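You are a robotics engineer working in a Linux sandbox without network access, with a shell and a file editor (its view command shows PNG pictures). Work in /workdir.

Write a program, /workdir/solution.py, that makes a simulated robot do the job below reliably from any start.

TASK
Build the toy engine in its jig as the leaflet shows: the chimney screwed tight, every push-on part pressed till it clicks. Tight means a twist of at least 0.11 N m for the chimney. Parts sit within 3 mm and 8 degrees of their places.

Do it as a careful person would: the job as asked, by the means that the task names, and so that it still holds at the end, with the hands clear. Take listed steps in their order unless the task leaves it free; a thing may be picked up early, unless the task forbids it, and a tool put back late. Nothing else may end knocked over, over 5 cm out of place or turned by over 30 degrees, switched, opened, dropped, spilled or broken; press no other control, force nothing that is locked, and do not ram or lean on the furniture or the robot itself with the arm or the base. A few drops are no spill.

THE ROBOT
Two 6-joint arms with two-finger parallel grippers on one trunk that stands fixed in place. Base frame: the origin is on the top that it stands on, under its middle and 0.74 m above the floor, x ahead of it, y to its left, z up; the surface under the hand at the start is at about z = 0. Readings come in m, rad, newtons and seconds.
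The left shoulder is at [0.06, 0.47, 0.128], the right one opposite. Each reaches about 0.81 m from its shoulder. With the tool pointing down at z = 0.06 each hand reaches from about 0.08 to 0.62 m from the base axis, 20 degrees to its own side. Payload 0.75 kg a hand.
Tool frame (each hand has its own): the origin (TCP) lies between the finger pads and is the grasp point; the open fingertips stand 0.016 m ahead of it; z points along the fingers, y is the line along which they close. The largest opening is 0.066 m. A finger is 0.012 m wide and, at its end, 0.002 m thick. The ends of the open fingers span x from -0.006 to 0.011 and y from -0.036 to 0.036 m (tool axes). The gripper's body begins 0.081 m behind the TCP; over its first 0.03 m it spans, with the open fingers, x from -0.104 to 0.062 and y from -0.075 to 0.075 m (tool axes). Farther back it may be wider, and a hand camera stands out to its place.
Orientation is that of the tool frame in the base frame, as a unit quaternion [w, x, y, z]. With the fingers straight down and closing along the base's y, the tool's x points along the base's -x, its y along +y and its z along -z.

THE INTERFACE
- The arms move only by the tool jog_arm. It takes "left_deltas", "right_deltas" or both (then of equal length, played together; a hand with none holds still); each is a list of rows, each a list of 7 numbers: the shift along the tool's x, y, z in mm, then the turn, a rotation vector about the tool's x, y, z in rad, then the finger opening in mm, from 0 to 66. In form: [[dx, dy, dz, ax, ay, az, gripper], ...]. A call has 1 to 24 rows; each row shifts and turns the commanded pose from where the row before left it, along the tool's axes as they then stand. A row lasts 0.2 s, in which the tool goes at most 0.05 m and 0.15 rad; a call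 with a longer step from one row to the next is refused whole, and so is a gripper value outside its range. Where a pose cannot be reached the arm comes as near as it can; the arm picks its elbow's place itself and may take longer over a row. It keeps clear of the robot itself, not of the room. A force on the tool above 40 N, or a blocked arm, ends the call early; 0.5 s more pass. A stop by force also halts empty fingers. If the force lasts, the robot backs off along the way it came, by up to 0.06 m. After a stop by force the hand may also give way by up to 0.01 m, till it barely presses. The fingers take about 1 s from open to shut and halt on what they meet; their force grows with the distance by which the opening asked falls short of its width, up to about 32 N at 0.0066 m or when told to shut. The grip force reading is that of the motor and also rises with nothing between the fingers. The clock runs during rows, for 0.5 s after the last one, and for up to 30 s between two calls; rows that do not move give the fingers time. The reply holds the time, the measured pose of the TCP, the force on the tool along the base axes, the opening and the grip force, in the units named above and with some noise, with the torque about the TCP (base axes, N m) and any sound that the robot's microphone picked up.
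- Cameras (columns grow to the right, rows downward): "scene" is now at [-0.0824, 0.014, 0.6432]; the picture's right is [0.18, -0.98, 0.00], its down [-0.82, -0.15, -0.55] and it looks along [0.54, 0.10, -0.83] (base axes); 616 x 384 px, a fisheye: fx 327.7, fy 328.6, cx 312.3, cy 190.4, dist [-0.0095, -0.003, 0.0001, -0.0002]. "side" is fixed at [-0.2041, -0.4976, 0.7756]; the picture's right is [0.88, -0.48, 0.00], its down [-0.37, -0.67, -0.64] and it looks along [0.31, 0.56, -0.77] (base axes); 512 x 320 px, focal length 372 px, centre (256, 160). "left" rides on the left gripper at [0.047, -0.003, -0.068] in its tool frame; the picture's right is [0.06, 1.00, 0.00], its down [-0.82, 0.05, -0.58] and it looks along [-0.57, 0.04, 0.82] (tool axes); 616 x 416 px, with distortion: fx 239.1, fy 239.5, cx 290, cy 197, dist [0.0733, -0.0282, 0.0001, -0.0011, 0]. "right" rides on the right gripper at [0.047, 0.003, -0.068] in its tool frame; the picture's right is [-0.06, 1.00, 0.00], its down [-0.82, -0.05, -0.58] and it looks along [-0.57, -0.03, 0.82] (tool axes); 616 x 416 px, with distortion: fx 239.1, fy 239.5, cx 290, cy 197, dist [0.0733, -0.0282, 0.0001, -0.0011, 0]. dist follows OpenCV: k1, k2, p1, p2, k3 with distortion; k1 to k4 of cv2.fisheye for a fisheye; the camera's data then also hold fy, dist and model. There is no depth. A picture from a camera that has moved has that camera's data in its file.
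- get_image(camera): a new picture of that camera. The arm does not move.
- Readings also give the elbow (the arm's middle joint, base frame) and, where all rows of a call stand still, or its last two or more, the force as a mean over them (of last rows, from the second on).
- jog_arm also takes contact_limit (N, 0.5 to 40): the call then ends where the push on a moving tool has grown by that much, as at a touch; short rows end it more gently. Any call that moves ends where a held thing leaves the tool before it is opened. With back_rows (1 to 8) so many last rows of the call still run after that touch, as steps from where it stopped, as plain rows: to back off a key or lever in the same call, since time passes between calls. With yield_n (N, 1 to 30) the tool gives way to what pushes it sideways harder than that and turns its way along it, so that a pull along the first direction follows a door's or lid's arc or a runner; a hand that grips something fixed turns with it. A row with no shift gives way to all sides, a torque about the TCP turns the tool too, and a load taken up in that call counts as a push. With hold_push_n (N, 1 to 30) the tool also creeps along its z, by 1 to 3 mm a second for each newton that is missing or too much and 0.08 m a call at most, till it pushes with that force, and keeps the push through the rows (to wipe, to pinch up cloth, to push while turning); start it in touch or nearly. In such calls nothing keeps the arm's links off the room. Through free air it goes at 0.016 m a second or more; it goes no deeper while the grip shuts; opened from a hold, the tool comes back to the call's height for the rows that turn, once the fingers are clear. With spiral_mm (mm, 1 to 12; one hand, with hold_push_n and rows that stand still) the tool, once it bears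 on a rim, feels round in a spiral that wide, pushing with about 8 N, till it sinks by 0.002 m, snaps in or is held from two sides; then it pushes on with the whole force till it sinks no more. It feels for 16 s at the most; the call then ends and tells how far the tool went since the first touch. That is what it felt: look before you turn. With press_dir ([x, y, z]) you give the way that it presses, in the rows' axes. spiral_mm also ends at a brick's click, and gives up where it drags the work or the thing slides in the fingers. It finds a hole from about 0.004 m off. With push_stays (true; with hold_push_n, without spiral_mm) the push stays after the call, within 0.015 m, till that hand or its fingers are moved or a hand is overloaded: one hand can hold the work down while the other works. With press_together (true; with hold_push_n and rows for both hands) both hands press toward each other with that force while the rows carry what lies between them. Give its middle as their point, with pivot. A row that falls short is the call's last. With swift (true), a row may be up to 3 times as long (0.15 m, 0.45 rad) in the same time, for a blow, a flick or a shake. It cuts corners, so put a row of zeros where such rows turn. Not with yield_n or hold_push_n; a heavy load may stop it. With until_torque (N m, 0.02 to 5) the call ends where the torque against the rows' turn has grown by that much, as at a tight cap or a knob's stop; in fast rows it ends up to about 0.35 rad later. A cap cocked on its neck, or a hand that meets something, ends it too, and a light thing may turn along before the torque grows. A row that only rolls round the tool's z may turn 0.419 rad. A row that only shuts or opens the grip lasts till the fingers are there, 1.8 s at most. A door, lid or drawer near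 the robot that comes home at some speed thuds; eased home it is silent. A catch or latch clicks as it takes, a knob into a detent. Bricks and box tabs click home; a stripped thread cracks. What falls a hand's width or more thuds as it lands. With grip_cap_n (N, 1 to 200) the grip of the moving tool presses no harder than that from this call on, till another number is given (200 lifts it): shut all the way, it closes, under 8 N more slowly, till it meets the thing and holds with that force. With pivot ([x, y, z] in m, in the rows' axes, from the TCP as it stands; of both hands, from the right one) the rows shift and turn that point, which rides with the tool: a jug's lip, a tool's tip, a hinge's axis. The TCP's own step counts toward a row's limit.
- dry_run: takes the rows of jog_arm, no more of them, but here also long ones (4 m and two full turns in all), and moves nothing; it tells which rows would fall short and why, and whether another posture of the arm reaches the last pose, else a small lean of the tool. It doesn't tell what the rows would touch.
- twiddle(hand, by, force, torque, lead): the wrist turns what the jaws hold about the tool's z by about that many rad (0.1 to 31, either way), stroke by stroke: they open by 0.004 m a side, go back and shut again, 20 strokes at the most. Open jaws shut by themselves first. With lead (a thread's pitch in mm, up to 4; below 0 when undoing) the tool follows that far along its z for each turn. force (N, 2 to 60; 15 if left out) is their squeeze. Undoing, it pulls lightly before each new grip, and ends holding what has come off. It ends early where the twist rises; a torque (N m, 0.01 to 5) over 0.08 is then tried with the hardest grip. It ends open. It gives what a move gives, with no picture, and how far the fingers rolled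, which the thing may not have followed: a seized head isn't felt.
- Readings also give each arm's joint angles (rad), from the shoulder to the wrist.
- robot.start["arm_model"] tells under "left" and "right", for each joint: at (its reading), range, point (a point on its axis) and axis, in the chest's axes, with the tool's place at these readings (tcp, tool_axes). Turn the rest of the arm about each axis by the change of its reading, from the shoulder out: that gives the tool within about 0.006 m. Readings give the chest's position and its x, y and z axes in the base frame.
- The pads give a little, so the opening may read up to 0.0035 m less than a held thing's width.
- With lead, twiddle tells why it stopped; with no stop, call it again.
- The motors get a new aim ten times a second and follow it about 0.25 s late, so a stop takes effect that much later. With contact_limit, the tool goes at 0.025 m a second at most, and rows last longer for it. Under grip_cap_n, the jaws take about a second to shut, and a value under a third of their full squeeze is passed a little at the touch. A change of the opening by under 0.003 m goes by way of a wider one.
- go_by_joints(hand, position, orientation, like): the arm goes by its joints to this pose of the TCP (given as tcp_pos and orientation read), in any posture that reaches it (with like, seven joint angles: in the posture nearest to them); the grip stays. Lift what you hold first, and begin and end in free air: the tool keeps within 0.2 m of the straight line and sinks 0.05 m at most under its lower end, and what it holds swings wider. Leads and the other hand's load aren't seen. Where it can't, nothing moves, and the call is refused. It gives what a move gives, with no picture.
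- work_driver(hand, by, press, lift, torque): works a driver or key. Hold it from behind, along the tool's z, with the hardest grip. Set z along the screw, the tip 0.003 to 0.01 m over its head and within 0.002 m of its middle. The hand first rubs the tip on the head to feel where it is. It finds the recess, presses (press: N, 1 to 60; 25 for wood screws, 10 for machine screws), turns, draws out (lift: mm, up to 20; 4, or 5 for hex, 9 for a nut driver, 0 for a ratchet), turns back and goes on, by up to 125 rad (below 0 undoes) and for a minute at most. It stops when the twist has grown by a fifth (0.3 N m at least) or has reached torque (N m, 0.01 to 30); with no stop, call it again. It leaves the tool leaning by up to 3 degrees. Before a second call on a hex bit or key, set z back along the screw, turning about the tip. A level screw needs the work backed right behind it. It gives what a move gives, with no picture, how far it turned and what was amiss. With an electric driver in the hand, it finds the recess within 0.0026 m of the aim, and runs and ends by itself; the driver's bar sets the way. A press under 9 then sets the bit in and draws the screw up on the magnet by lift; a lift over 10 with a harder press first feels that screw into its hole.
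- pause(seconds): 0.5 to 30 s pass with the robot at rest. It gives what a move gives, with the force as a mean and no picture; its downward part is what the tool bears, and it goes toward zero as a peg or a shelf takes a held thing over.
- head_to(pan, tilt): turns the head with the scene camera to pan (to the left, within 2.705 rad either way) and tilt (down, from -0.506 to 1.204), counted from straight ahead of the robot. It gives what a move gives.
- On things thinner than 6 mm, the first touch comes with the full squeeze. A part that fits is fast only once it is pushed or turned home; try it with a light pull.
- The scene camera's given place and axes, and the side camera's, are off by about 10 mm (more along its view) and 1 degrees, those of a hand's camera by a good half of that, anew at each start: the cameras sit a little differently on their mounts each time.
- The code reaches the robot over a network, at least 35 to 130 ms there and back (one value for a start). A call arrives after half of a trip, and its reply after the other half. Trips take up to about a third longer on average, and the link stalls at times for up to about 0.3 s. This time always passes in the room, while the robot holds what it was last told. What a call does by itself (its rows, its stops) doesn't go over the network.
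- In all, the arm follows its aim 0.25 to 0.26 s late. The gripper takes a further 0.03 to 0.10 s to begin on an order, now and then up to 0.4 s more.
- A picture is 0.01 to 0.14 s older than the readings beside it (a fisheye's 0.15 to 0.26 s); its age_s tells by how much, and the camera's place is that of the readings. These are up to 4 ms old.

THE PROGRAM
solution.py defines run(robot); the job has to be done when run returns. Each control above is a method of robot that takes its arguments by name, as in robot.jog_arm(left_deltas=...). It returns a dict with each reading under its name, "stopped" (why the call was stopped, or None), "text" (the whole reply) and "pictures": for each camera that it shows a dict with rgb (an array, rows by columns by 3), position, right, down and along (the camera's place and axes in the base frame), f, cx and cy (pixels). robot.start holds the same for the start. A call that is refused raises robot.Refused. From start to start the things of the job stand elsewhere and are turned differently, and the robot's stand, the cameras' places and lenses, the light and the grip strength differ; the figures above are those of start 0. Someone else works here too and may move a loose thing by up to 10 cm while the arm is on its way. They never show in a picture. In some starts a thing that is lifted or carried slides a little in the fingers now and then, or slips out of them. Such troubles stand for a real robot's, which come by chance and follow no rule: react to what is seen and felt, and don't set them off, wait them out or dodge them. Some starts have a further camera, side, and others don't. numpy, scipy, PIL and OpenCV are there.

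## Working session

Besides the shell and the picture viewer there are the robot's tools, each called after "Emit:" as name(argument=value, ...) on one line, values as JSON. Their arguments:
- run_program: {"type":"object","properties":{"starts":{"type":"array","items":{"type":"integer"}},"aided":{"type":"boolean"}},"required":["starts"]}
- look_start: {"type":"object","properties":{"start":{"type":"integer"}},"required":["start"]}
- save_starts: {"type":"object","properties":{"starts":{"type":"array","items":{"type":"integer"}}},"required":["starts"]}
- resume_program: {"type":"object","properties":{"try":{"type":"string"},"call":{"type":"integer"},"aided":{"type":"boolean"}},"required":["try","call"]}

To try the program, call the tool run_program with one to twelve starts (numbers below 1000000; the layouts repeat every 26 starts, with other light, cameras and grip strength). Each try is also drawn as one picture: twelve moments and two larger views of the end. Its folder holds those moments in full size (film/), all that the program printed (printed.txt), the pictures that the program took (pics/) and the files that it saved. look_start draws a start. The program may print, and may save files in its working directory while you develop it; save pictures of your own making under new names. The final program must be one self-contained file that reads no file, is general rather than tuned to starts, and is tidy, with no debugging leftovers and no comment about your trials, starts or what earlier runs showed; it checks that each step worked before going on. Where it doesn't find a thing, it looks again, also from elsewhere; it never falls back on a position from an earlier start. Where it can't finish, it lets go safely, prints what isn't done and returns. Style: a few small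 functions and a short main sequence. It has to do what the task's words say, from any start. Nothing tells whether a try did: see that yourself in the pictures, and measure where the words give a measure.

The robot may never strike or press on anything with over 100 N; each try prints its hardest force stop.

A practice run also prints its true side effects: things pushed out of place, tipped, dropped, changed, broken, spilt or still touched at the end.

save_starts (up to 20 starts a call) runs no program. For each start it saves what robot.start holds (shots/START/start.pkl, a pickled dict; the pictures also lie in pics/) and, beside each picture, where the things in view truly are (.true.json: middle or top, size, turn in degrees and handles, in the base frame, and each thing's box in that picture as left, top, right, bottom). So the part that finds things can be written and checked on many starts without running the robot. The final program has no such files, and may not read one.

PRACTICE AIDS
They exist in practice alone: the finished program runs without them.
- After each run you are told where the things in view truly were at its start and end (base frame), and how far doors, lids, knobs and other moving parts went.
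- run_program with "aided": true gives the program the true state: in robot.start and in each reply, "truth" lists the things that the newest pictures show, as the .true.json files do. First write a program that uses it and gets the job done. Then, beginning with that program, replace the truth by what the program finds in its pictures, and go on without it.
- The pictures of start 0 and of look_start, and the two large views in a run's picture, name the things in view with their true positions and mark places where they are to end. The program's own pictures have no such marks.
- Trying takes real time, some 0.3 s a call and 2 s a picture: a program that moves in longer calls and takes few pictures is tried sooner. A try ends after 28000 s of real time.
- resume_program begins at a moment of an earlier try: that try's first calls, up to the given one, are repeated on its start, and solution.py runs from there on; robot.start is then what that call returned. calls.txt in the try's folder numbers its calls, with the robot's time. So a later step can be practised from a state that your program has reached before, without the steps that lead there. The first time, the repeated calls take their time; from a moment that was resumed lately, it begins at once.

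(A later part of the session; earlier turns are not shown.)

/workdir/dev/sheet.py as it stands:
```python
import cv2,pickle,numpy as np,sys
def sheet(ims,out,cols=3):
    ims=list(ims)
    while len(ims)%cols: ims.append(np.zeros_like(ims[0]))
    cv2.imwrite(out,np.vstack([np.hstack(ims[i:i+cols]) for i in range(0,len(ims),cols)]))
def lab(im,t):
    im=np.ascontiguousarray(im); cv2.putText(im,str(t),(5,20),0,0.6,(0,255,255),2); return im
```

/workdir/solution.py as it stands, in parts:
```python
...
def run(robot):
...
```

View /tmp/a.png

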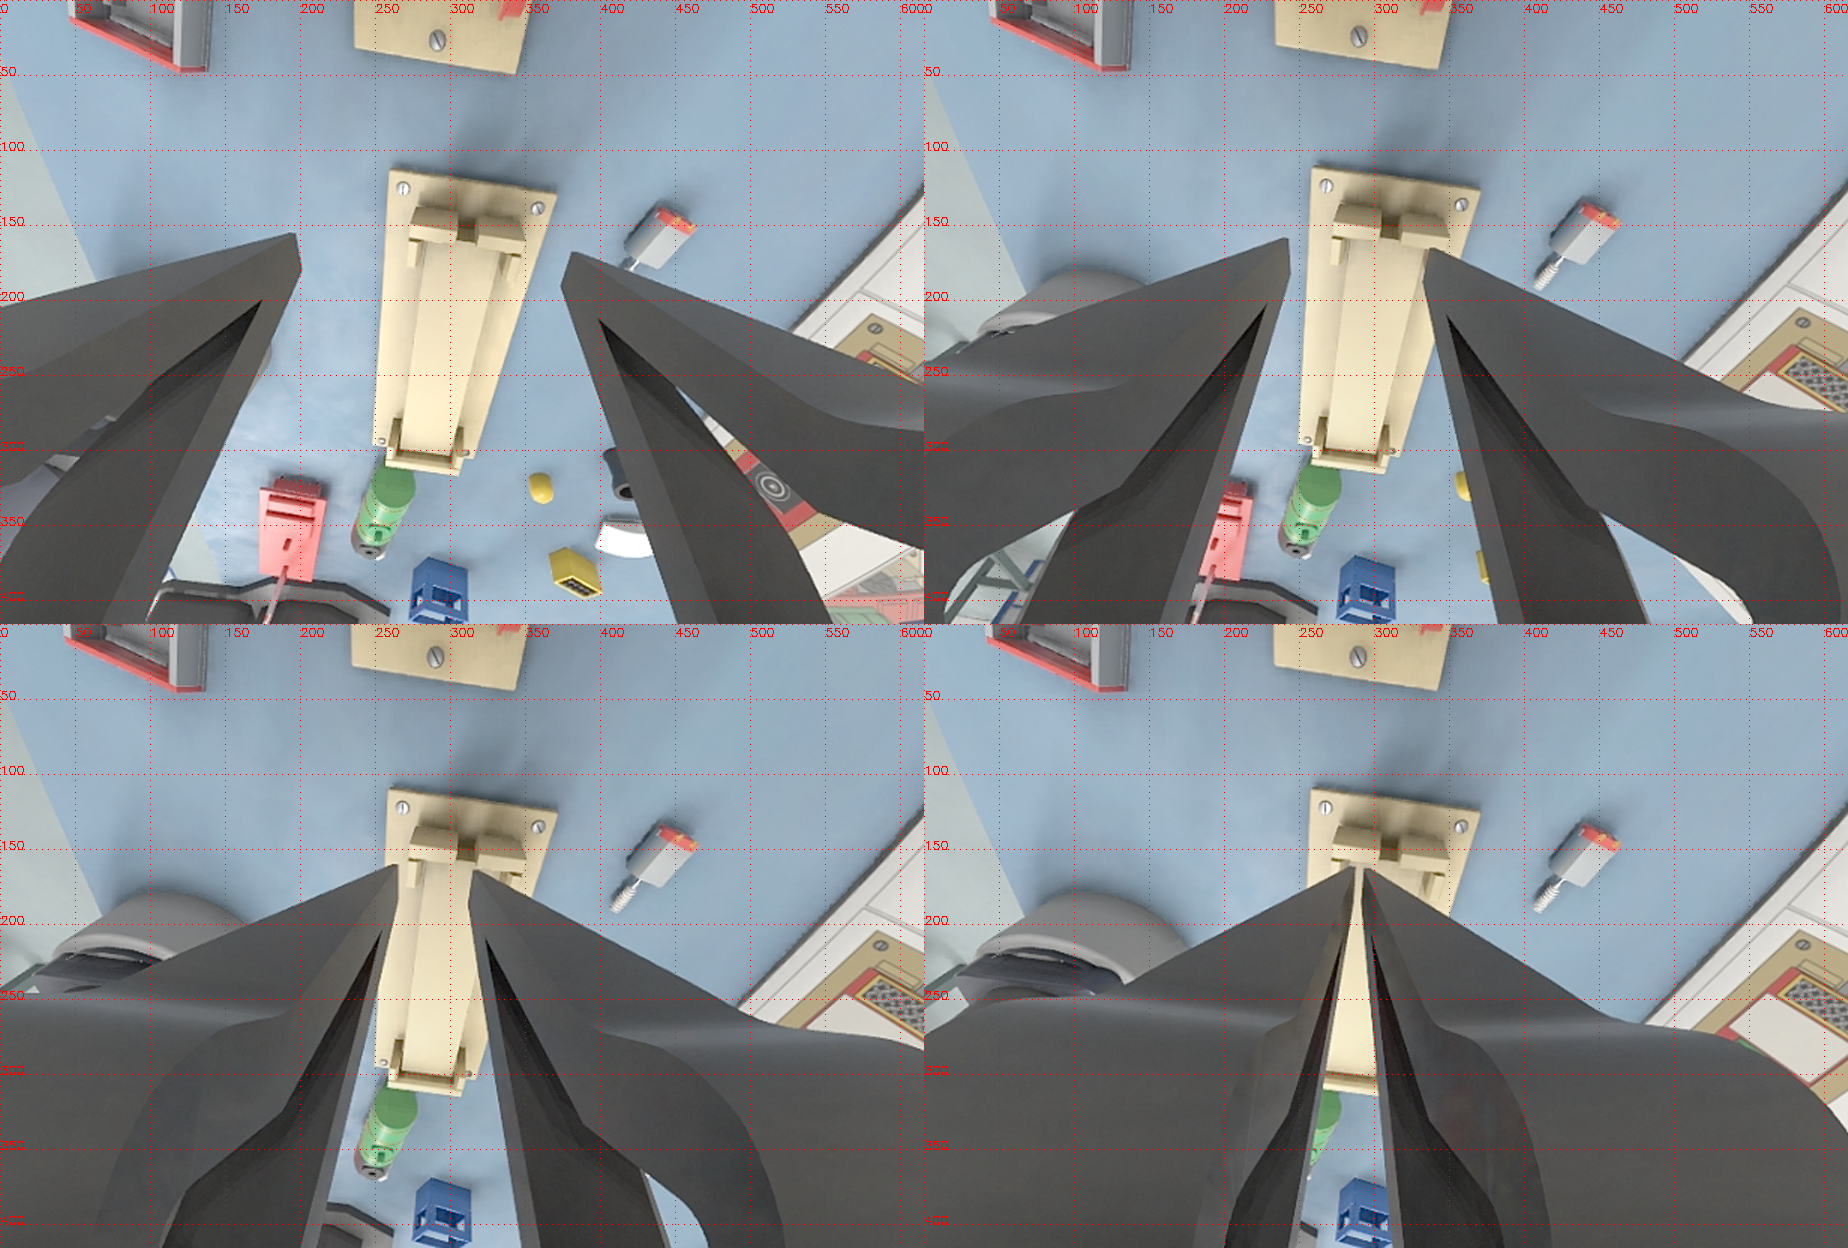

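```bash
cd /workdir
mkdir -p src && cat > src/a_geometry.py <<'E'
import cv2
import numpy as np
from scipy.spatial import ConvexHull
from scipy.spatial.transform import Rotation

DEG = np.pi / 180
X, Y, Z = np.eye(3)


# ---------------------------------------------------------------- poses (4 x 4, mm and rad)

def pose(shift=(0, 0, 0), turn=(0, 0, 0)):
    T = np.eye(4)
    T[:3, :3] = Rotation.from_rotvec(turn).as_matrix()
    T[:3, 3] = shift
    return T


def flat(x, y, z=0.0, yaw=0.0):
    return pose((x, y, z), (0, 0, yaw))


def step(six):
    return pose(six[:3], six[3:])


def unstep(T):
    return np.r_[T[:3, 3], Rotation.from_matrix(T[:3, :3]).as_rotvec()]


def inv(T):
    return np.linalg.inv(T)


def carry(T, points):
    return np.asarray(points) @ T[:3, :3].T + T[:3, 3]


def yaw_of(T):
    return np.arctan2(T[1, 0], T[0, 0])


def wrap(angle):
    return (angle + np.pi) % (2 * np.pi) - np.pi


def norm(v):
    return np.linalg.norm(v, axis=-1)


def unit(v):
    return v / (norm(v)[..., None] + 1e-12)


def adjoint(T):
    """Takes a small step in the frame T to the same step in the frame that T is given in."""
    R = T[:3, :3]
    return np.block([[R, np.cross(T[:3, 3], R.T).T], [np.zeros((3, 3)), R]])


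def spread(mm, degrees):
    """Covariance of a small step with these deviations along and about the three axes."""
    return np.diag(np.r_[np.broadcast_to(mm, 3), np.broadcast_to(degrees, 3) * DEG] ** 2)


# ---------------------------------------------------------------- shapes: unions of convex solids

def box(colour, x, y, z):
    return colour, np.array([(a, b, c) for a in x for b in y for c in z], float)


def prism(colour, axis, outline, ends):
    """A convex outline in the other two axes, drawn out along the given one."""
    return colour, np.array([np.insert(np.array(p, float), axis, e) for e in ends for p in outline])


def lathe(colour, axis, middle, *rings, sides=32):
    """A convex solid of revolution from rings given as (radius, place along the axis)."""
    turn = np.arange(sides) * 2 * np.pi / sides
    circle = np.c_[np.cos(turn), np.sin(turn)]
    return colour, np.vstack([np.insert(middle + r * circle, axis, at, axis=1) for r, at in rings])


def mirrored(axis, *solids):
    flip = 1 - 2 * np.eye(3)[axis]
    return [*solids, *[(colour, points * flip) for colour, points in solids]]


class Shape:
    """Convex solids, with sample points along the edges that may show in a picture."""

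    def __init__(self, solids, pitch=1.5):
        self.solids, rows, first = [], [], 0
        for colour, points in solids:
            hull = ConvexHull(points)
            middle = (points.min(0) + points.max(0)) / 2
            planes = np.unique(hull.equations.round(5), axis=0)
            self.solids.append((colour, planes, middle, norm(points - middle).max()))
            for i, (corners, beside) in enumerate(zip(hull.simplices, hull.neighbors)):
                for k, j in enumerate(beside):
                    faces = hull.equations[[i, j], :3]
                    if j > i and faces[0] @ faces[1] < 0.9999:
                        a, b = corners[k - 1], corners[k - 2]
                        count = max(1, round(norm(points[a] - points[b]) / pitch))
                        rows += [(first + a, first + b, (n + 0.5) / count, *faces.ravel()) for n in range(count)]
            first += len(points)
        rows = np.array(rows)
        self.corners = np.vstack([points for _, points in solids])
        self.ends, self.share = rows[:, :2].astype(int), rows[:, 2:3]
        a, b = self.corners[self.ends.T]
        self.points, self.along = a + self.share * (b - a), unit(b - a)
        self.faces = rows[:, 3:].reshape(-1, 2, 3)
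        self.sharp = (self.faces[:, 0] * self.faces[:, 1]).sum(1) < np.cos(33 * DEG)

    def facing(self, eye):
        """Indices of the samples on creases that face the eye, or on the outline seen from it."""
        front = (np.einsum('nfk,nk->nf', self.faces, eye - self.points) > 0).sum(1)
        return np.flatnonzero((front == 1) | ((front == 2) & self.sharp))


def cast(things, rays):
    """Range, colour and normal of what each ray from the camera meets first among (shape, pose) things."""
    reach, colours, normals = np.full(len(rays), 1e4), np.zeros((len(rays), 3)), np.zeros((len(rays), 3))
    for shape, T in things:
        eye, local = inv(T)[:3, 3], rays @ T[:3, :3]
        for colour, planes, middle, radius in shape.solids:
            near = np.flatnonzero(norm(middle - eye) ** 2 - np.maximum(local @ (middle - eye), 0) ** 2 < radius ** 2)
            if len(near):
                slope = local[near] @ planes[:, :3].T
                t = -(planes[:, :3] @ eye + planes[:, 3]) / np.where(slope == 0, 1e-12, slope)
                entries = np.where(slope < 0, t, -1e9)
                entry = entries.max(1)
                hit = (entry > 0) & (entry < np.where(slope >= 0, t, 1e9).min(1)) & (entry < reach[near])
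                reach[near[hit]], colours[near[hit]] = entry[hit], colour
                normals[near[hit]] = planes[entries[hit].argmax(1), :3] @ T[:3, :3].T
    return reach, colours, normals
E
cat > src/c_vision.py <<'E'


# ---------------------------------------------------------------- fitting shapes to pictures

def tint(rgb):
    """Two shares of hue that shading hardly changes, and a little of the brightness."""
    r, g, b = np.moveaxis(np.asarray(rgb, np.float32), -1, 0)
    total = r + g + b + 30
    return np.stack([(r - g) / total, ((r + g) / 2 - b) / total, 0.1 * np.log(np.maximum(total, 10))], -1)


def sample(image, pixels):
    pixels = pixels.astype(np.float32)
    return cv2.remap(image, pixels[..., 0], pixels[..., 1], cv2.INTER_LINEAR, borderMode=cv2.BORDER_REPLICATE)


class View:
    """A picture with its lens. Points are given in the camera's frame."""

    def __init__(self, picture):
        self.rgb = picture['rgb'].astype(np.float32)
        self.size = np.array(self.rgb.shape[1::-1])
        self.focal = np.array([picture['f'], picture.get('fy', picture['f'])])
        self.centre = np.array([picture['cx'], picture['cy']]) + PIXEL_ORIGIN
        self.dist = np.array(picture.get('dist', np.zeros(5)), float)
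        self.fisheye = picture.get('model') == 'fisheye'
        self.given = pose(np.array(picture['position']) * 1000)
        axes = np.c_[picture['right'], picture['down'], picture['along']]
        self.given[:3, :3] = Rotation.from_matrix(axes).as_matrix()

    def project(self, points):
        depth = np.maximum(points[..., 2], 1e-3)
        x, y = points[..., 0] / depth, points[..., 1] / depth
        square, k = x * x + y * y, self.dist
        if self.fisheye:
            radius = np.sqrt(square) + 1e-9
            angle = np.arctan(radius)
            scale = angle * np.polyval([*k[3::-1], 1], angle ** 2) / radius
            u, v = x * scale, y * scale
        else:
            square = np.minimum(square, 3.0)
            scale = 1 + k[0] * square + k[1] * square ** 2
            u = x * scale + 2 * k[2] * x * y + k[3] * (square + 2 * x * x)
            v = y * scale + 2 * k[3] * x * y + k[2] * (square + 2 * y * y)
        return np.stack([u, v], -1) * self.focal + self.centre

    def shows(self, points, margin=4):
        pixels = self.project(points)
        return (points[..., 2] > 10) & ((pixels > margin) & (pixels < self.size - 1 - margin)).all(-1)


class Edges:
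    """The visible edge samples of a rigid group of (shape, pose in the group) at the pose T before the camera."""

    def __init__(self, view, group, T, others=(), most=700):
        found = []
        for member, (shape, inside) in enumerate(group):
            index = shape.facing(inv(T @ inside)[:3, 3])
            found.append(np.c_[carry(inside, shape.points[index]), shape.along[index] @ inside[:3, :3].T,
                               np.full(len(index), member), index])
        found = np.vstack(found)
        found = found[view.shows(carry(T, found[:, :3]))]
        found = found[np.random.default_rng(0).permutation(len(found))[:3 * most]]
        points = carry(T, found[:, :3])
        rays, along = unit(points), found[:, 3:6] @ T[:3, :3].T
        aside = unit(np.cross(rays, along)) * 1.5 / view.focal[0]
        things = [(shape, T @ inside) for shape, inside in group] + list(others)
        met = cast(things, unit(np.vstack([rays, rays - aside, rays + aside])))
        reach, colours, normals = (a.reshape(3, len(rays), *a.shape[1:]) for a in met)
        colours[reach > 9e3] = TABLE
        change = tint(colours[2]) - tint(colours[1])
        real = (norm(change) > 0.01) | (norm(normals[2] - normals[1]) > 0.5) | (abs(reach[2] - reach[1]) > 4)
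        clear = (reach[0] > norm(points) - 0.4) & (reach[1:].min(0) > norm(points) - 5)
        keep = np.flatnonzero(real & clear & (norm(np.cross(rays, along)) > 0.2))[:most]
        self.view, self.points, self.along = view, found[keep, :3], found[keep, 3:6]
        self.member, self.index = found[keep, 6:].astype(int).T
        self.change, self.sides = change[keep], colours[1:, keep]
        self.place(T)

    def place(self, T):
        """Works out each sample's pixel, its normal there and how a small step of the group moves it."""
        points = carry(T, self.points)
        self.pixels = self.view.project(points)
        slopes = np.stack([self.view.project(points + 0.01 * axis) - self.pixels for axis in T[:3, :3].T], -1) / 0.01
        tangent = unit(np.einsum('nij,nj->ni', slopes, self.along))
        self.normal = np.c_[-tangent[:, 1], tangent[:, 0]]
        self.flow = np.concatenate([slopes, np.cross(self.points[:, None], slopes)], -1)
        self.slope = np.einsum('ni,nij->nj', self.normal, self.flow)

    def likeness(self, before, after):
        """How well a change of colour across each edge agrees with the expected one, from 0 to 1."""
        size = norm(self.change)[:, None]
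        agreed = np.einsum('nkc,nc->nk', tint(after) - tint(before), self.change) / (0.25 * size ** 2 + 1e-9)
        return np.where(size > 0.03, np.clip(agreed, 0, 1), 1)

    def match(self, width):
        """For each sample, how far along its normal the picture's edge lies (pixels), and how clear it is."""
        steps = np.arange(-np.ceil(2.5 * width) - 2, np.ceil(2.5 * width) + 2.1, 0.5)
        line = self.pixels[:, None] + steps[:, None] * self.normal[:, None]
        tangent = self.normal[:, None, ::-1] * (1, -1)
        colour = sum(sample(self.view.rgb, line + t * tangent) for t in (-1.3, 0, 1.3)) / 3
        jump = norm(colour[:, 4:-2] - colour[:, 2:-4]) + 0.5 * norm(colour[:, 5:-1] - colour[:, 1:-5])
        contrast = jump / (colour[:, 3:-3].sum(-1) / 3 + 40) * self.likeness(colour[:, :-6], colour[:, 6:])
        left, middle, right = jump[:, :-2], jump[:, 1:-1], jump[:, 2:]
        clearness = ((middle >= left) & (middle > right)) * (contrast ** 2 / (contrast ** 2 + 0.2 ** 2))[:, 1:-1]
        best = np.arange(len(line)), (clearness * np.exp(-0.5 * (steps[4:-4] / width) ** 2)).argmax(1)
        fine = 0.25 * (right - left)[best] / np.maximum((2 * middle - left - right)[best], 1e-6)
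        return steps[4:-4][best[1]] + np.clip(fine, -0.25, 0.25), clearness[best]

    def score(self, moves, blur):
        """How well the picture, blurred, shows these edges after each of many small steps of the group."""
        few = slice(0, 250)
        pixels = self.pixels[few, None] + np.einsum('nij,kj->nki', self.flow[few], moves)
        image = cv2.GaussianBlur(tint(self.view.rgb), (0, 0), 0.7 * blur)
        aside = blur * self.normal[few, None]
        seen = sample(image, pixels + aside) - sample(image, pixels - aside)
        size = norm(self.change[few])[:, None]
        agreed = np.einsum('nkc,nc->nk', seen, self.change[few]) / (size ** 2 + 1e-9)
        return np.where(size > 0.03, np.tanh(2 * agreed), 0.4 * np.tanh(norm(seen) / 0.03)).mean(0)


def search(edges, doubt):
    """The small step of the group, within the covariance doubt, after which its edges show best."""
    random = np.random.default_rng(1)
    root = np.linalg.cholesky(doubt)
    moves = 1.3 * random.standard_normal((1500, 6))
    gain, axes = np.linalg.eigh(root.T @ edges.slope.T @ edges.slope @ root / len(edges.slope))
    for blur in (3.0, 3.0, 2.0, 1.5, 1.0):
        merit = edges.score(moves @ root.T, blur) - 0.004 * (moves ** 2).sum(1)
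        best = moves[np.argsort(-merit)[:30]]
        jitter = np.minimum(0.5 * blur / np.sqrt(gain + 1e-9), 0.4) * random.standard_normal((570, 6)) @ axes.T
        moves = np.vstack([best, np.repeat(best, 19, 0) + jitter])
    return root @ best[0]


class Fit:
    """The pose of a group before the camera, from a guess with the covariance doubt in the group's frame."""

    def __init__(self, view, group, guess, doubt, others=(), wide=True):
        self.pose, self.quality, self.count, self.doubt = guess, 0.0, 0, doubt
        self.sureness, firm = np.zeros((6, 6)), np.linalg.inv(doubt)
        edges = Edges(view, group, guess, others)
        if len(edges.points) >= 15 and wide:
            self.pose = guess @ step(search(edges, doubt))
        for widths in ((3, 2.5, 2), (1.5, 1.2, 1, 1)):
            edges = Edges(view, group, self.pose, others)
            if len(edges.points) < 15:
                return
            for width in widths:
                edges.place(self.pose)
                offset, clearness = edges.match(width)
                move, off_guess = np.zeros(6), unstep(inv(guess) @ self.pose)
                for _ in range(4):
                    miss = offset - edges.slope @ move
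                    weight = clearness / (1 + (miss / (0.5 * width)) ** 2) ** 2
                    self.sureness = (edges.slope.T * weight) @ edges.slope / EDGE_NOISE ** 2
                    pull = edges.slope.T @ (weight * offset) / EDGE_NOISE ** 2
                    move = np.linalg.solve(self.sureness + firm, pull - firm @ off_guess)
                self.pose = self.pose @ step(move)
        self.edges, self.hits, self.count = edges, clearness * np.exp(-0.5 * miss ** 2), len(miss)
        self.telling = np.where(norm(edges.change) > 0.03, 1, 0.2)
        self.quality = np.average(self.hits, weights=self.telling)
        self.doubt = np.linalg.inv(self.sureness + firm)
E
cat > dev/models_p.py <<'E'
# parameterised models for calibration
from a_geometry import *
TABLE=(105,138,168); WOOD=(222,200,135); GREY=(120,120,120); RED=(215,55,55); GREEN=(55,145,70); BLACK=(55,55,58)
YELLOW=(235,190,50); WHITE=(235,232,230); BLUE=(35,70,150); STEEL=(170,170,170); BRASS=(190,150,50); DARK=(35,35,35)
class P(dict):
    def __call__(s,k,v): return s.setdefault(k,float(v))
def finger(p):
    z0=-40
    return [(DARK,np.array([(x,y,z) for z,xs,t in ((16,(p('x0',-6),p('x1',6)),p('t',2)),(z0,(p('X0',-14),p('X1',14)),p('T',20))) for x in xs for y in (p('y0',0),t)]))]
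def jig(p):
    L,W,h=p('L',110),p('W',38),p('h',5); b=p('bed',16); H=p('H',28); ix,iy=p('ix',85.5),p('iy',20.5); t=p('t',6); c=p('c',2.5); cz=p('cz',4); l=p('l',71); g=p('g',5); bw=p('bw',17)
    wall=lambda i:[(i,h),(i+t,h),(i+t,H),(i+c,H),(i,H-cz)]
    S=[box(WOOD,(-L,L),(-W,W),(0,h)),box(WOOD,(-ix,ix),(-bw,bw),(h,b)),prism(WOOD,1,wall(ix),(-iy-t,iy+t))]
    S+=mirrored(1,prism(WOOD,1,[(-a,z) for a,z in wall(ix)],(g,iy+t)))
    S+=mirrored(0,*mirrored(1,prism(WOOD,0,wall(iy),(l,ix)),lathe(STEEL,2,(p('sx',102),p('sy',30)),(p('sr',3.5),h),(p('sr',3.5),h+p('sh',1)),sides=16)))
    return S
def chassis(p):
    L,W,H,t,f=p('L',85),p('W',20),p('H',23),p('t',3),p('f',2.5)
    ax=[p('a0',-38),p('a1',4),p('a2',46)]; s,c,cz=p('s',2.3),p('c',2.5),p('cz',3)
    S=[box(GREY,(-L,L-t),(-W,W),(0,f)),box(GREY,(-L,-L+t),(-W,W),(f,H)),box(RED,(L-p('rt',3),L),(-W,W),(0,H))]
    ends=[-L+t]+[a+d for a in ax for d in (-s,s)]+[L-p('rt',3)]
    S+=mirrored(1,box(GREY,(-L+t,L-t),(W-t,W),(f,p('az',8))))
    for i in range(4):
        a,b=ends[2*i:2*i+2]
        S+=mirrored(1,prism(GREY,1,[(a,p('az',8)),(b,p('az',8)),(b,H-cz),(b-c*(i<3),H),(a+c*(i>0),H),(a,H-cz)],(W-t,W)))
    S+=[box(GREY,(-L-13,-L),(-3,3),(p('k0',6),p('k1',10)))]
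    return S
def wheelset(p,col=RED):
    o,i,r,R,ft=p('o',28.5),p('i',21.5),p('r',17),p('R',18.5),p('ft',1.5)
    S=mirrored(1,lathe(col,1,(0,0),(r,i+ft),(r,o)),lathe(col,1,(0,0),(R,i),(R,i+ft)))+[lathe(STEEL,1,(0,0),(p('ar',2),-i),(p('ar',2),i),sides=16)]
    return S
def geared(p): return wheelset(p,BLACK)+[lathe(WHITE,1,(0,0),(p('gr',5.5),-p('gw',3)),(p('gr',5.5),p('gw',3)),sides=16)]
def rack(p):
    L,W,h=p('L',80),p('W',36),p('h',4)
    return [box(WOOD,(-L,L),(-W,W),(0,h))]+mirrored(0,lathe(STEEL,2,(p('sx',73),0),(p('sr',3.5),h),(p('sr',3.5),h+1),sides=16))
def motor(p):
    w,h,a,b=p('w',10),p('h',7.5),p('a',6),p('b',3.5); x0,x1,x2=p('x0',-23.5),p('x1',-19),p('x2',2)
    o=[(sy*y,7.5+sz*z) for y,z in ((w,b),(a,h)) for sy in (-1,1) for sz in (-1,1)]
    return [prism(RED,0,o,(x0,x1)),prism(STEEL,0,o,(x1,x2)),lathe(WHITE,0,(0,7.5),(p('wr',3),p('w0',9)),(p('wr',3),p('w1',23.5)),sides=16)]
def weight(p):
    w=p('w',11); return [box(GREY,(-w,w),(-w,w),(0,p('h',22)))]
def cell(p):
    r=p('r',7); return [lathe(GREEN,0,(0,7),(r,p('x0',-25)),(r,p('x1',14))),lathe(STEEL,0,(0,7),(r,p('x1',14)),(r,p('x2',24)))]
def footplate(p):
    L,W,z0,z1=p('L',85),p('W',29),p('z0',10),p('z1',13); c=p('c',2); ph=p('ph',4)
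    def pad(x0,x1,y): return (RED,np.array([(x,s*(y-d),z) for z,d in ((z1,0),(z1+ph,c)) for x in (x0+d,x1-d) for s in (-1,1)]))
    S=[box(RED,(-L,L),(-W,W),(z0,z1)),box(RED,(p('sk0',-80),p('sk1',80)),(-p('skw',17),p('skw',17)),(0,z0)),pad(p('b0',-81),p('b1',-64),p('bw',20)),pad(p('c0',-57),p('c1',-25),p('cw',22))]
    S+=[lathe(RED,2,(p('p1',0),0),(p('pr',2.5),z1),(p('pr',2.5),z1+p('p1h',8)),sides=16),lathe(RED,2,(p('p2',76),0),(p('p2r',2.5),z1),(p('p2r',2.5),z1+p('p2h',7)),sides=16)]
    S+=[lathe(STEEL,2,(p('sx',55),0),(p('sr',2.5),z1),(p('sr',2.5),p('sh',69)),sides=16)]
    return S
def boiler(p):
    r,zc=p('r',18),p('zc',21); x0,x1,x2=p('x0',-44),p('x1',18),p('x2',43)
    S=[lathe(GREEN,0,(0,zc),(r,x0),(r,x1)),lathe(BLACK,0,(0,zc),(p('r2',18),x1),(p('r2',18),x2)),box(GREEN,(p('bx0',-44),p('bx1',43)),(-p('bw',12),p('bw',12)),(0,p('bh',8)))]
    for k,x in (('n0',-39),('n1',-19),('n2',10)):
        S+=[lathe(BRASS,0,(0,zc),(r+0.2,p(k,x)-p('nw',0.8)),(r+0.2,p(k,x)+p('nw',0.8)))]
    dx,cx=p('dx',-6),p('cx',30); dz,cz=p('dz',41),p('cz',41)
    S+=[lathe(GREEN,2,(dx,0),(p('dr',9),30),(p('dr',9),dz)),lathe(GREEN,2,(dx,0),(p('pr',2.5),dz),(p('pr',2.5),p('pz',48)),sides=16)]
    S+=[lathe(BLACK,2,(cx,0),(p('cr',9),30),(p('cr',9),cz)),lathe((10,20,10),2,(cx,0),(p('hr',3.5),cz-1),(p('hr',3.5),cz+.02),sides=16)]
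    return S
def chimney(p):
    H=p('H',29); R=p('R',11.5)
    return [lathe(BLACK,2,(0,0),(p('fr',10),0),(p('fr',10),p('fh',3))),lathe(BLACK,2,(0,0),(p('r',8.5),p('fh',3)),(p('r',8.5),p('z1',21))),lathe(BLACK,2,(0,0),(p('r',8.5),p('z1',21)),(R,p('z2',25)),(R,H)),lathe((10,10,10),2,(0,0),(p('hr',8),H-1),(p('hr',8),H+.02))]
def dome(p):
    r=p('r',9.5); return [lathe(YELLOW,2,(0,0),(r,0),(r,p('z1',11)),(p('r2',8),p('z2',15)),(p('r3',4.5),p('z3',17.5)),(0.5,p('H',18)))]
def lamp(p):
    a,b=p('a',5.5),p('b',7); return [box(WHITE,(-a,a),(-b,b),(0,p('H',18))),lathe(YELLOW,0,(0,p('lz',11)),(p('lr',4.5),a),(p('lr',4.5),a+p('lt',1)),sides=16)]
def cab(p):
    a,b,H,t=p('a',19),p('b',25),p('H',44),p('t',2.5); w0,w1=p('w0',24),p('w1',37); u,v=p('u',12),p('v',16)
    S=[]
    for z in ((0,w0),(w1,H)): S+=mirrored(0,box(BLUE,(a-t,a),(-b,b),z))+mirrored(1,box(BLUE,(t-a,a-t),(b-t,b),z))
    return S+mirrored(0,*mirrored(1,box(BLUE,(a-t,a),(v,b),(w0,w1)),box(BLUE,(u,a-t),(b-t,b),(w0,w1))))
def roof(p):
    a,b,z0,z1,H=p('a',20.5),p('b',27.5),p('z0',6),p('z1',7.5),p('H',14.5)
    o=[(-b,z0),(b,z0)]+[(b*s,z1+(H-z1)*(1-s*s)) for s in np.linspace(-1,1,11)]
    return [prism(WHITE,0,o,(-a,a)),box(WHITE,(-p('pa',15),p('pa',15)),(-p('pb',21),p('pb',21)),(0,z0))]
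def bunker(p):
    a,b,H,t=p('a',11.5),p('b',23),p('H',24),p('t',2.5)
    return mirrored(0,box(YELLOW,(a-t,a),(-b,b),(0,H)))+mirrored(1,box(YELLOW,(t-a,a-t),(b-t,b),(0,H)))+[box(DARK,(t-a,a-t),(t-b,b-t),(8,p('cz',20)))]
MODELS=dict(finger=finger,jig=jig,chassis=chassis,wheelset=wheelset,geared=geared,rack=rack,motor=motor,weight=weight,cell=cell,footplate=footplate,boiler=boiler,chimney=chimney,dome=dome,lamp=lamp,cab=cab,roof=roof,bunker=bunker)
NAMES={'engine chassis':'chassis','geared wheelset':'geared','plain wheelset':'wheelset','engine motor':'motor','ballast weight':'weight','green boiler':'boiler','green cell':'cell','red footplate':'footplate','chimney':'chimney','yellow dome':'dome','headlamp':'lamp','blue cab':'cab','cab roof':'roof','coal bunker':'bunker'}
E
cat > dev/lib.py <<'E'
import sys,pickle,json,os,glob,time
sys.path[:0]=['/workdir/src','/workdir/dev']
from a_geometry import *
from models_p import *
from sheet import sheet,lab
np.set_printoptions(precision=2,suppress=True,linewidth=200)
PIXEL_ORIGIN=0.0; EDGE_NOISE=1.5
exec(open('/workdir/src/c_vision.py').read())
def tcp_pose(r,h):
    q=r[h+'_orientation']; T=pose(np.array(r[h+'_tcp_pos'])*1000); T[:3,:3]=Rotation.from_quat([*q[1:],q[0]]).as_matrix(); return T
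def draw(view,edges_list,s=2,crop=None,gamma=1):
    im=(255*(view.rgb/255)**gamma).astype(np.uint8)[:,:,::-1]
    im=cv2.resize(im,None,fx=s,fy=s,interpolation=cv2.INTER_CUBIC)
    for e in edges_list:
        if len(e.points)==0: continue
        off,cl=e.match(1.0)
        for p,o,c in zip(e.pixels,off,cl):
            col=(0,255,0) if abs(o)<.8 and c>.3 else (255,0,255)
            q=((p+.5)*s-.5).round().astype(int); cv2.rectangle(im,tuple(q),tuple(q+(s>2.5)),col,-1)
    if crop is not None: x0,x1,y0,y1=(np.array(crop)*s).astype(int); im=im[y0:y1,x0:x1]
    return im
E
cat > dev/t1.py <<'E'
from lib import *
L=pickle.load(open('/workdir/runs/007_start1/log.pkl','rb'))
PP={k:P() for k in MODELS}
F=Shape(finger(PP['finger'])); 
ims=[]
for i in (0,2,5):
    l=L[i]; v=View(l['pic']); h=l['hand']; mount=inv(tcp_pose(l['read'],h))@v.given
    print(unstep(mount))
    g=l['read'][h+'_finger_gap']*500
    G=[(F,flat(0,g)),(F,flat(0,-g,0,np.pi))]
    t=time.time();f=Fit(v,G,inv(mount),spread(4,1));print(time.time()-t,f.quality,f.count,unstep(mount@f.pose))
    ims.append(draw(v,[f.edges],1))
sheet(ims,'/tmp/a.png')
E
cd dev && python t1.py
```

```text
[ 46.43  -3.72 -68.53  -0.49  -0.46   1.46]
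1.4344196319580078 0.4152380104139878 337 [ 2.77 -1.73 -5.89 -0.01  0.02  0.  ]
[ 46.29  -3.61 -68.63  -0.49  -0.46   1.46]
0.5005824565887451 0.22315875670611568 376 [ 0.56 -0.18 -2.62  0.02 -0.01 -0.  ]
[ 46.51   2.13 -68.03  -0.47  -0.5    1.58]
0.44166088104248047 0.4159903158147893 332 [ 7.38 -1.21 -3.54  0.01  0.03  0.  ]
```

View /tmp/a.png

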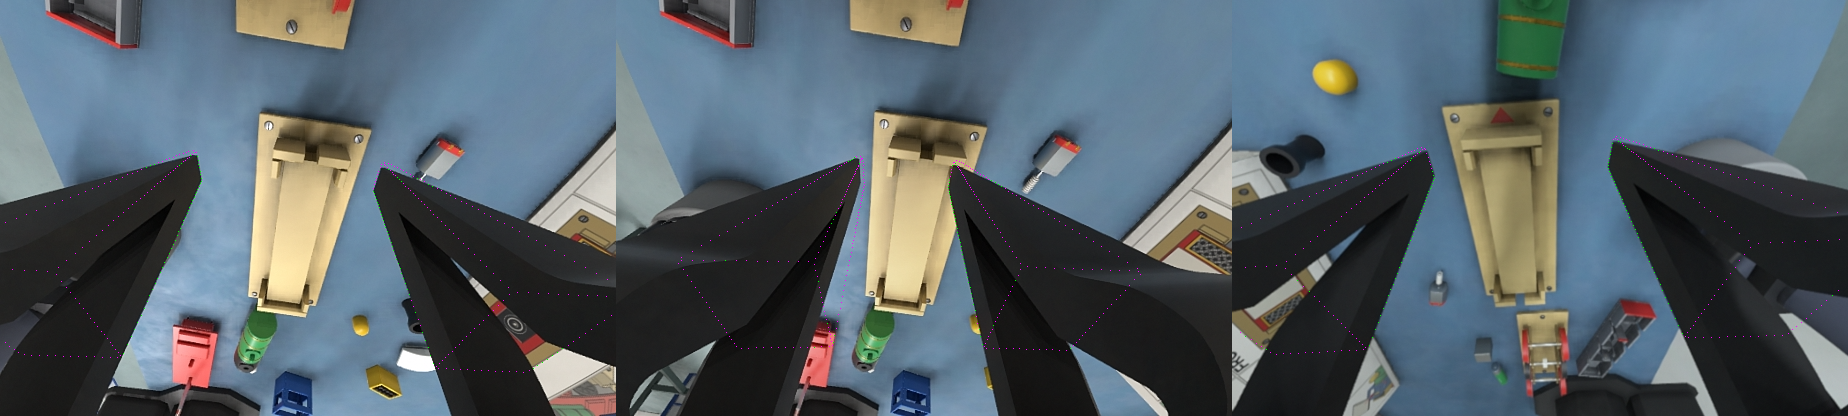

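```bash
cd /workdir/dev && cat > fing.py <<'E'
from lib import *
from scipy.optimize import least_squares
sets=[]
for s in (1,2,3):
    L=pickle.load(open(f'/workdir/runs/007_start{s}/log.pkl','rb'))
    for k,h in ((0,'left'),(5,'right')):
        sets.append((h,[(View(l['pic']),l['read'][h+'_finger_gap']*500) for l in L[k:k+5]]))
M={'left':[],'right':[]}
for s in range(26):
    d=pickle.load(open(f'/workdir/shots/{s}/start.pkl','rb'))
    for h in M:
        v=View(d['pictures'][h]); M[h].append(unstep(inv(tcp_pose(d,h))@v.given))
        if s>3 or s==0: sets.append((h,[(v,d[h+'_finger_gap']*500)]))
np.set_printoptions(precision=4)
NOM={h:step(np.mean(M[h],0)) for h in M}; print({h:(np.mean(M[h],0),np.std(M[h],0)) for h in M})
np.set_printoptions(precision=2)
# manual init on set 0
pts={0:dict(tip=[(196.5,156),(200,180),(381,168.5),(374.5,190)],outer=[(0,204),(616,262)],inner=[(95,416),(450,416)]),
     1:None,2:dict(outer=[(0,247),(560,272)],inner=[(172,416),(383,416)]),4:dict(outer=[(138,237),(440,257)],inner=[(252,416),(312,416)])}
def lines(p,g):
    x0,x1,t,X0,X1,T=p
    A=np.array([[x1,g+t,16],[X1,g+T,-40],[x0,g,16],[X0,g,-40],[x1,g,16]]); return A*[1,-1,1],A
def res(z):
    T=inv(NOM['left'])@step(z[6:]); r=[z[6:9]/3,z[9:]/DEG,[(z[0]+z[1])*3,(z[2]-1)]]
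    for i,d in pts.items():
        if not d: continue
        v,g=sets[0][1][i]
        for side,A in enumerate(lines(z[:6],g)):
            for key,a,b in (('outer',0,1),('inner',2,3)):
                c=v.project(carry(T,A[a]+np.linspace(0,1.1,2000)[:,None]*(A[b]-A[a]))); r.append([norm(c-d[key][side]).min()])
            if 'tip' in d: r+=[v.project(carry(T,A[4]))-d['tip'][2*side],v.project(carry(T,A[2]))-d['tip'][2*side+1]]
    return np.concatenate(r)
z=least_squares(res,np.r_[-6,6,1,-14,14,25,np.zeros(6)],diff_step=None,x_scale=np.r_[np.ones(9),[.01]*3],loss='soft_l1').x
print(z,res(z))
p=P(zip(('x0','x1','t','X0','X1','T'),z[:6])); p['y0']=0.
def grp(F,g):
    return [(F[0],flat(0,g)),(F[1],flat(0,-g))]
def build(p): s=finger(p); return [Shape([x],1.0) for x in mirrored(1,*s)]
F=build(p)
D=spread(3.5,0.7)
Ts=[]
for h,vs in sets:
    f=Fit(vs[0][0],grp(F,vs[0][1]),inv(NOM[h]),D); Ts.append(f.pose)
keys=list(p)
for it,w in enumerate((3,2,2,1.5,1,1,1)):
    F=build(p); n=len(keys); N=n+6*len(sets); H=np.zeros((N,N)); b=np.zeros(N); H[:n,:n]+=np.eye(n)*0.01
    dP=[]
    for k in keys:
        q=P(p); q[k]+=.01; dP.append([(c[1]-f.corners)/.01 for c,f in zip(mirrored(1,*finger(q)),F)])
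    R=[]
    for si,(h,vs) in enumerate(sets):
        ix=np.r_[np.arange(n),n+6*si+np.arange(6)]
        for v,g in vs:
            e=Edges(v,grp(F,g),Ts[si]); off,cl=e.match(w)
            ok=(norm(e.change)>.03)&(e.points[:,2]>-30)
            J=np.zeros((len(off),n+6)); J[:,n:]=e.slope
            for m in (0,1):
                I=e.member==m; en=F[m].ends[e.index[I]]; sh=F[m].share[e.index[I]]
                for k in range(n): J[I,k]=((dP[k][m][en[:,0]]*(1-sh)+dP[k][m][en[:,1]]*sh)*e.slope[I,:3]).sum(1)
            wt=ok*cl/(1+(off/(.6*w))**2)**2/1.5**2
            H[np.ix_(ix,ix)]+=(J.T*wt)@J; b[ix]+=J.T@(wt*off); R.append(off[ok&(cl>.3)])
        Di=np.linalg.inv(D); H[np.ix_(ix[n:],ix[n:])]+=Di; b[ix[n:]]-=Di@unstep(NOM[h]@Ts[si])
    d=np.linalg.solve(H,b)
    for k,x in zip(keys,d): p[k]+=x
    Ts=[T@step(d[n+6*i:n+6*i+6]) for i,T in enumerate(Ts)]
    R=np.concatenate(R); print(w,np.median(abs(R)),{k:round(float(v),2) for k,v in p.items()})
print(np.sqrt(np.diag(np.linalg.inv(H)))[:n])
E_=np.array([unstep(inv(NOM[h])@inv(T)) for (h,_),T in zip(sets,Ts)]); E_[:,3:]/=DEG
print(E_[:8],'\n',E_.mean(0),E_.std(0))
pickle.dump(dict(p=dict(p),NOM=NOM,mounts=[inv(T) for T in Ts]),open('fing.pkl','wb'))
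sheet([draw(sets[i][1][k][0],[Edges(sets[i][1][k][0],grp(build(p),sets[i][1][k][1]),Ts[i])],1) for i,k in ((0,0),(1,2),(9,0))],'/tmp/a.png')
E
python fing.py
```

```text
{'left': (array([ 47.1708,  -2.7866, -68.711 ,  -0.4897,  -0.4612,   1.4589]), array([0.6995, 0.5634, 0.1743, 0.0013, 0.001 , 0.0012])), 'right': (array([ 46.9242,   2.7783, -67.9731,  -0.468 ,  -0.4984,   1.5743]), array([0.3241, 0.3102, 0.1301, 0.0014, 0.0012, 0.0013]))}
[ -4.66   4.68   1.4  -16.8   14.1   26.86   4.17  -0.77  -8.59  -0.01  -0.02   0.01] [ 1.39 -0.26 -2.86 -0.38 -1.33  0.44  0.07  0.4   1.57  0.94 -2.4   0.18 -1.83 -0.2   0.53  0.38  1.04 -0.05  0.44  0.71  3.02 12.91  0.78 13.91  1.23 21.67  0.68 28.07]
3 0.27980878949165344 {'x0': -2.79, 'x1': 7.14, 't': 1.42, 'X0': -12.7, 'X1': 18.17, 'T': 25.95, 'y0': 0.14}
2 0.18128329515457153 {'x0': -2.91, 'x1': 7.16, 't': 1.41, 'X0': -12.61, 'X1': 18.28, 'T': 25.82, 'y0': 0.18}
2 0.15569931268692017 {'x0': -2.96, 'x1': 7.16, 't': 1.38, 'X0': -12.58, 'X1': 18.29, 'T': 25.81, 'y0': 0.2}
1.5 0.14885859936475754 {'x0': -2.94, 'x1': 7.19, 't': 1.36, 'X0': -12.55, 'X1': 18.31, 'T': 25.87, 'y0': 0.19}
1 0.14010487496852875 {'x0': -2.87, 'x1': 7.25, 't': 1.35, 'X0': -12.51, 'X1': 18.32, 'T': 25.97, 'y0': 0.16}
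1 0.135990172624588 {'x0': -2.81, 'x1': 7.3, 't': 1.34, 'X0': -12.46, 'X1': 18.34, 'T': 26.05, 'y0': 0.12}
1 0.13348954170942307 {'x0': -2.76, 'x1': 7.33, 't': 1.34, 'X0': -12.42, 'X1': 18.35, 'T': 26.11, 'y0': 0.1}
[0.49 0.49 0.14 0.5  0.49 0.22 0.04]
[[ 0.44 -2.43  5.38  0.4   0.06 -0.42]
 [ 0.08  2.83  4.94  0.17  0.54 -0.25]
 [ 0.75  2.54 -5.34 -0.5  -0.48  0.38]
 [-1.86 -2.96  6.22 -0.19 -0.46  0.  ]
 [ 7.77 -6.66  4.33 -0.04 -0.15  0.66]
 [-3.81 -2.92  0.7   0.55  0.54  0.64]
 [-1.5   5.27 -2.81  0.03 -0.99  0.32]
 [ 2.97  1.48 -1.62 -0.24  0.28  0.33]] 
 [ 0.41  0.62 -0.84  0.01  0.11  0.03] [3.31 3.27 4.25 0.34 0.61 0.37]
```

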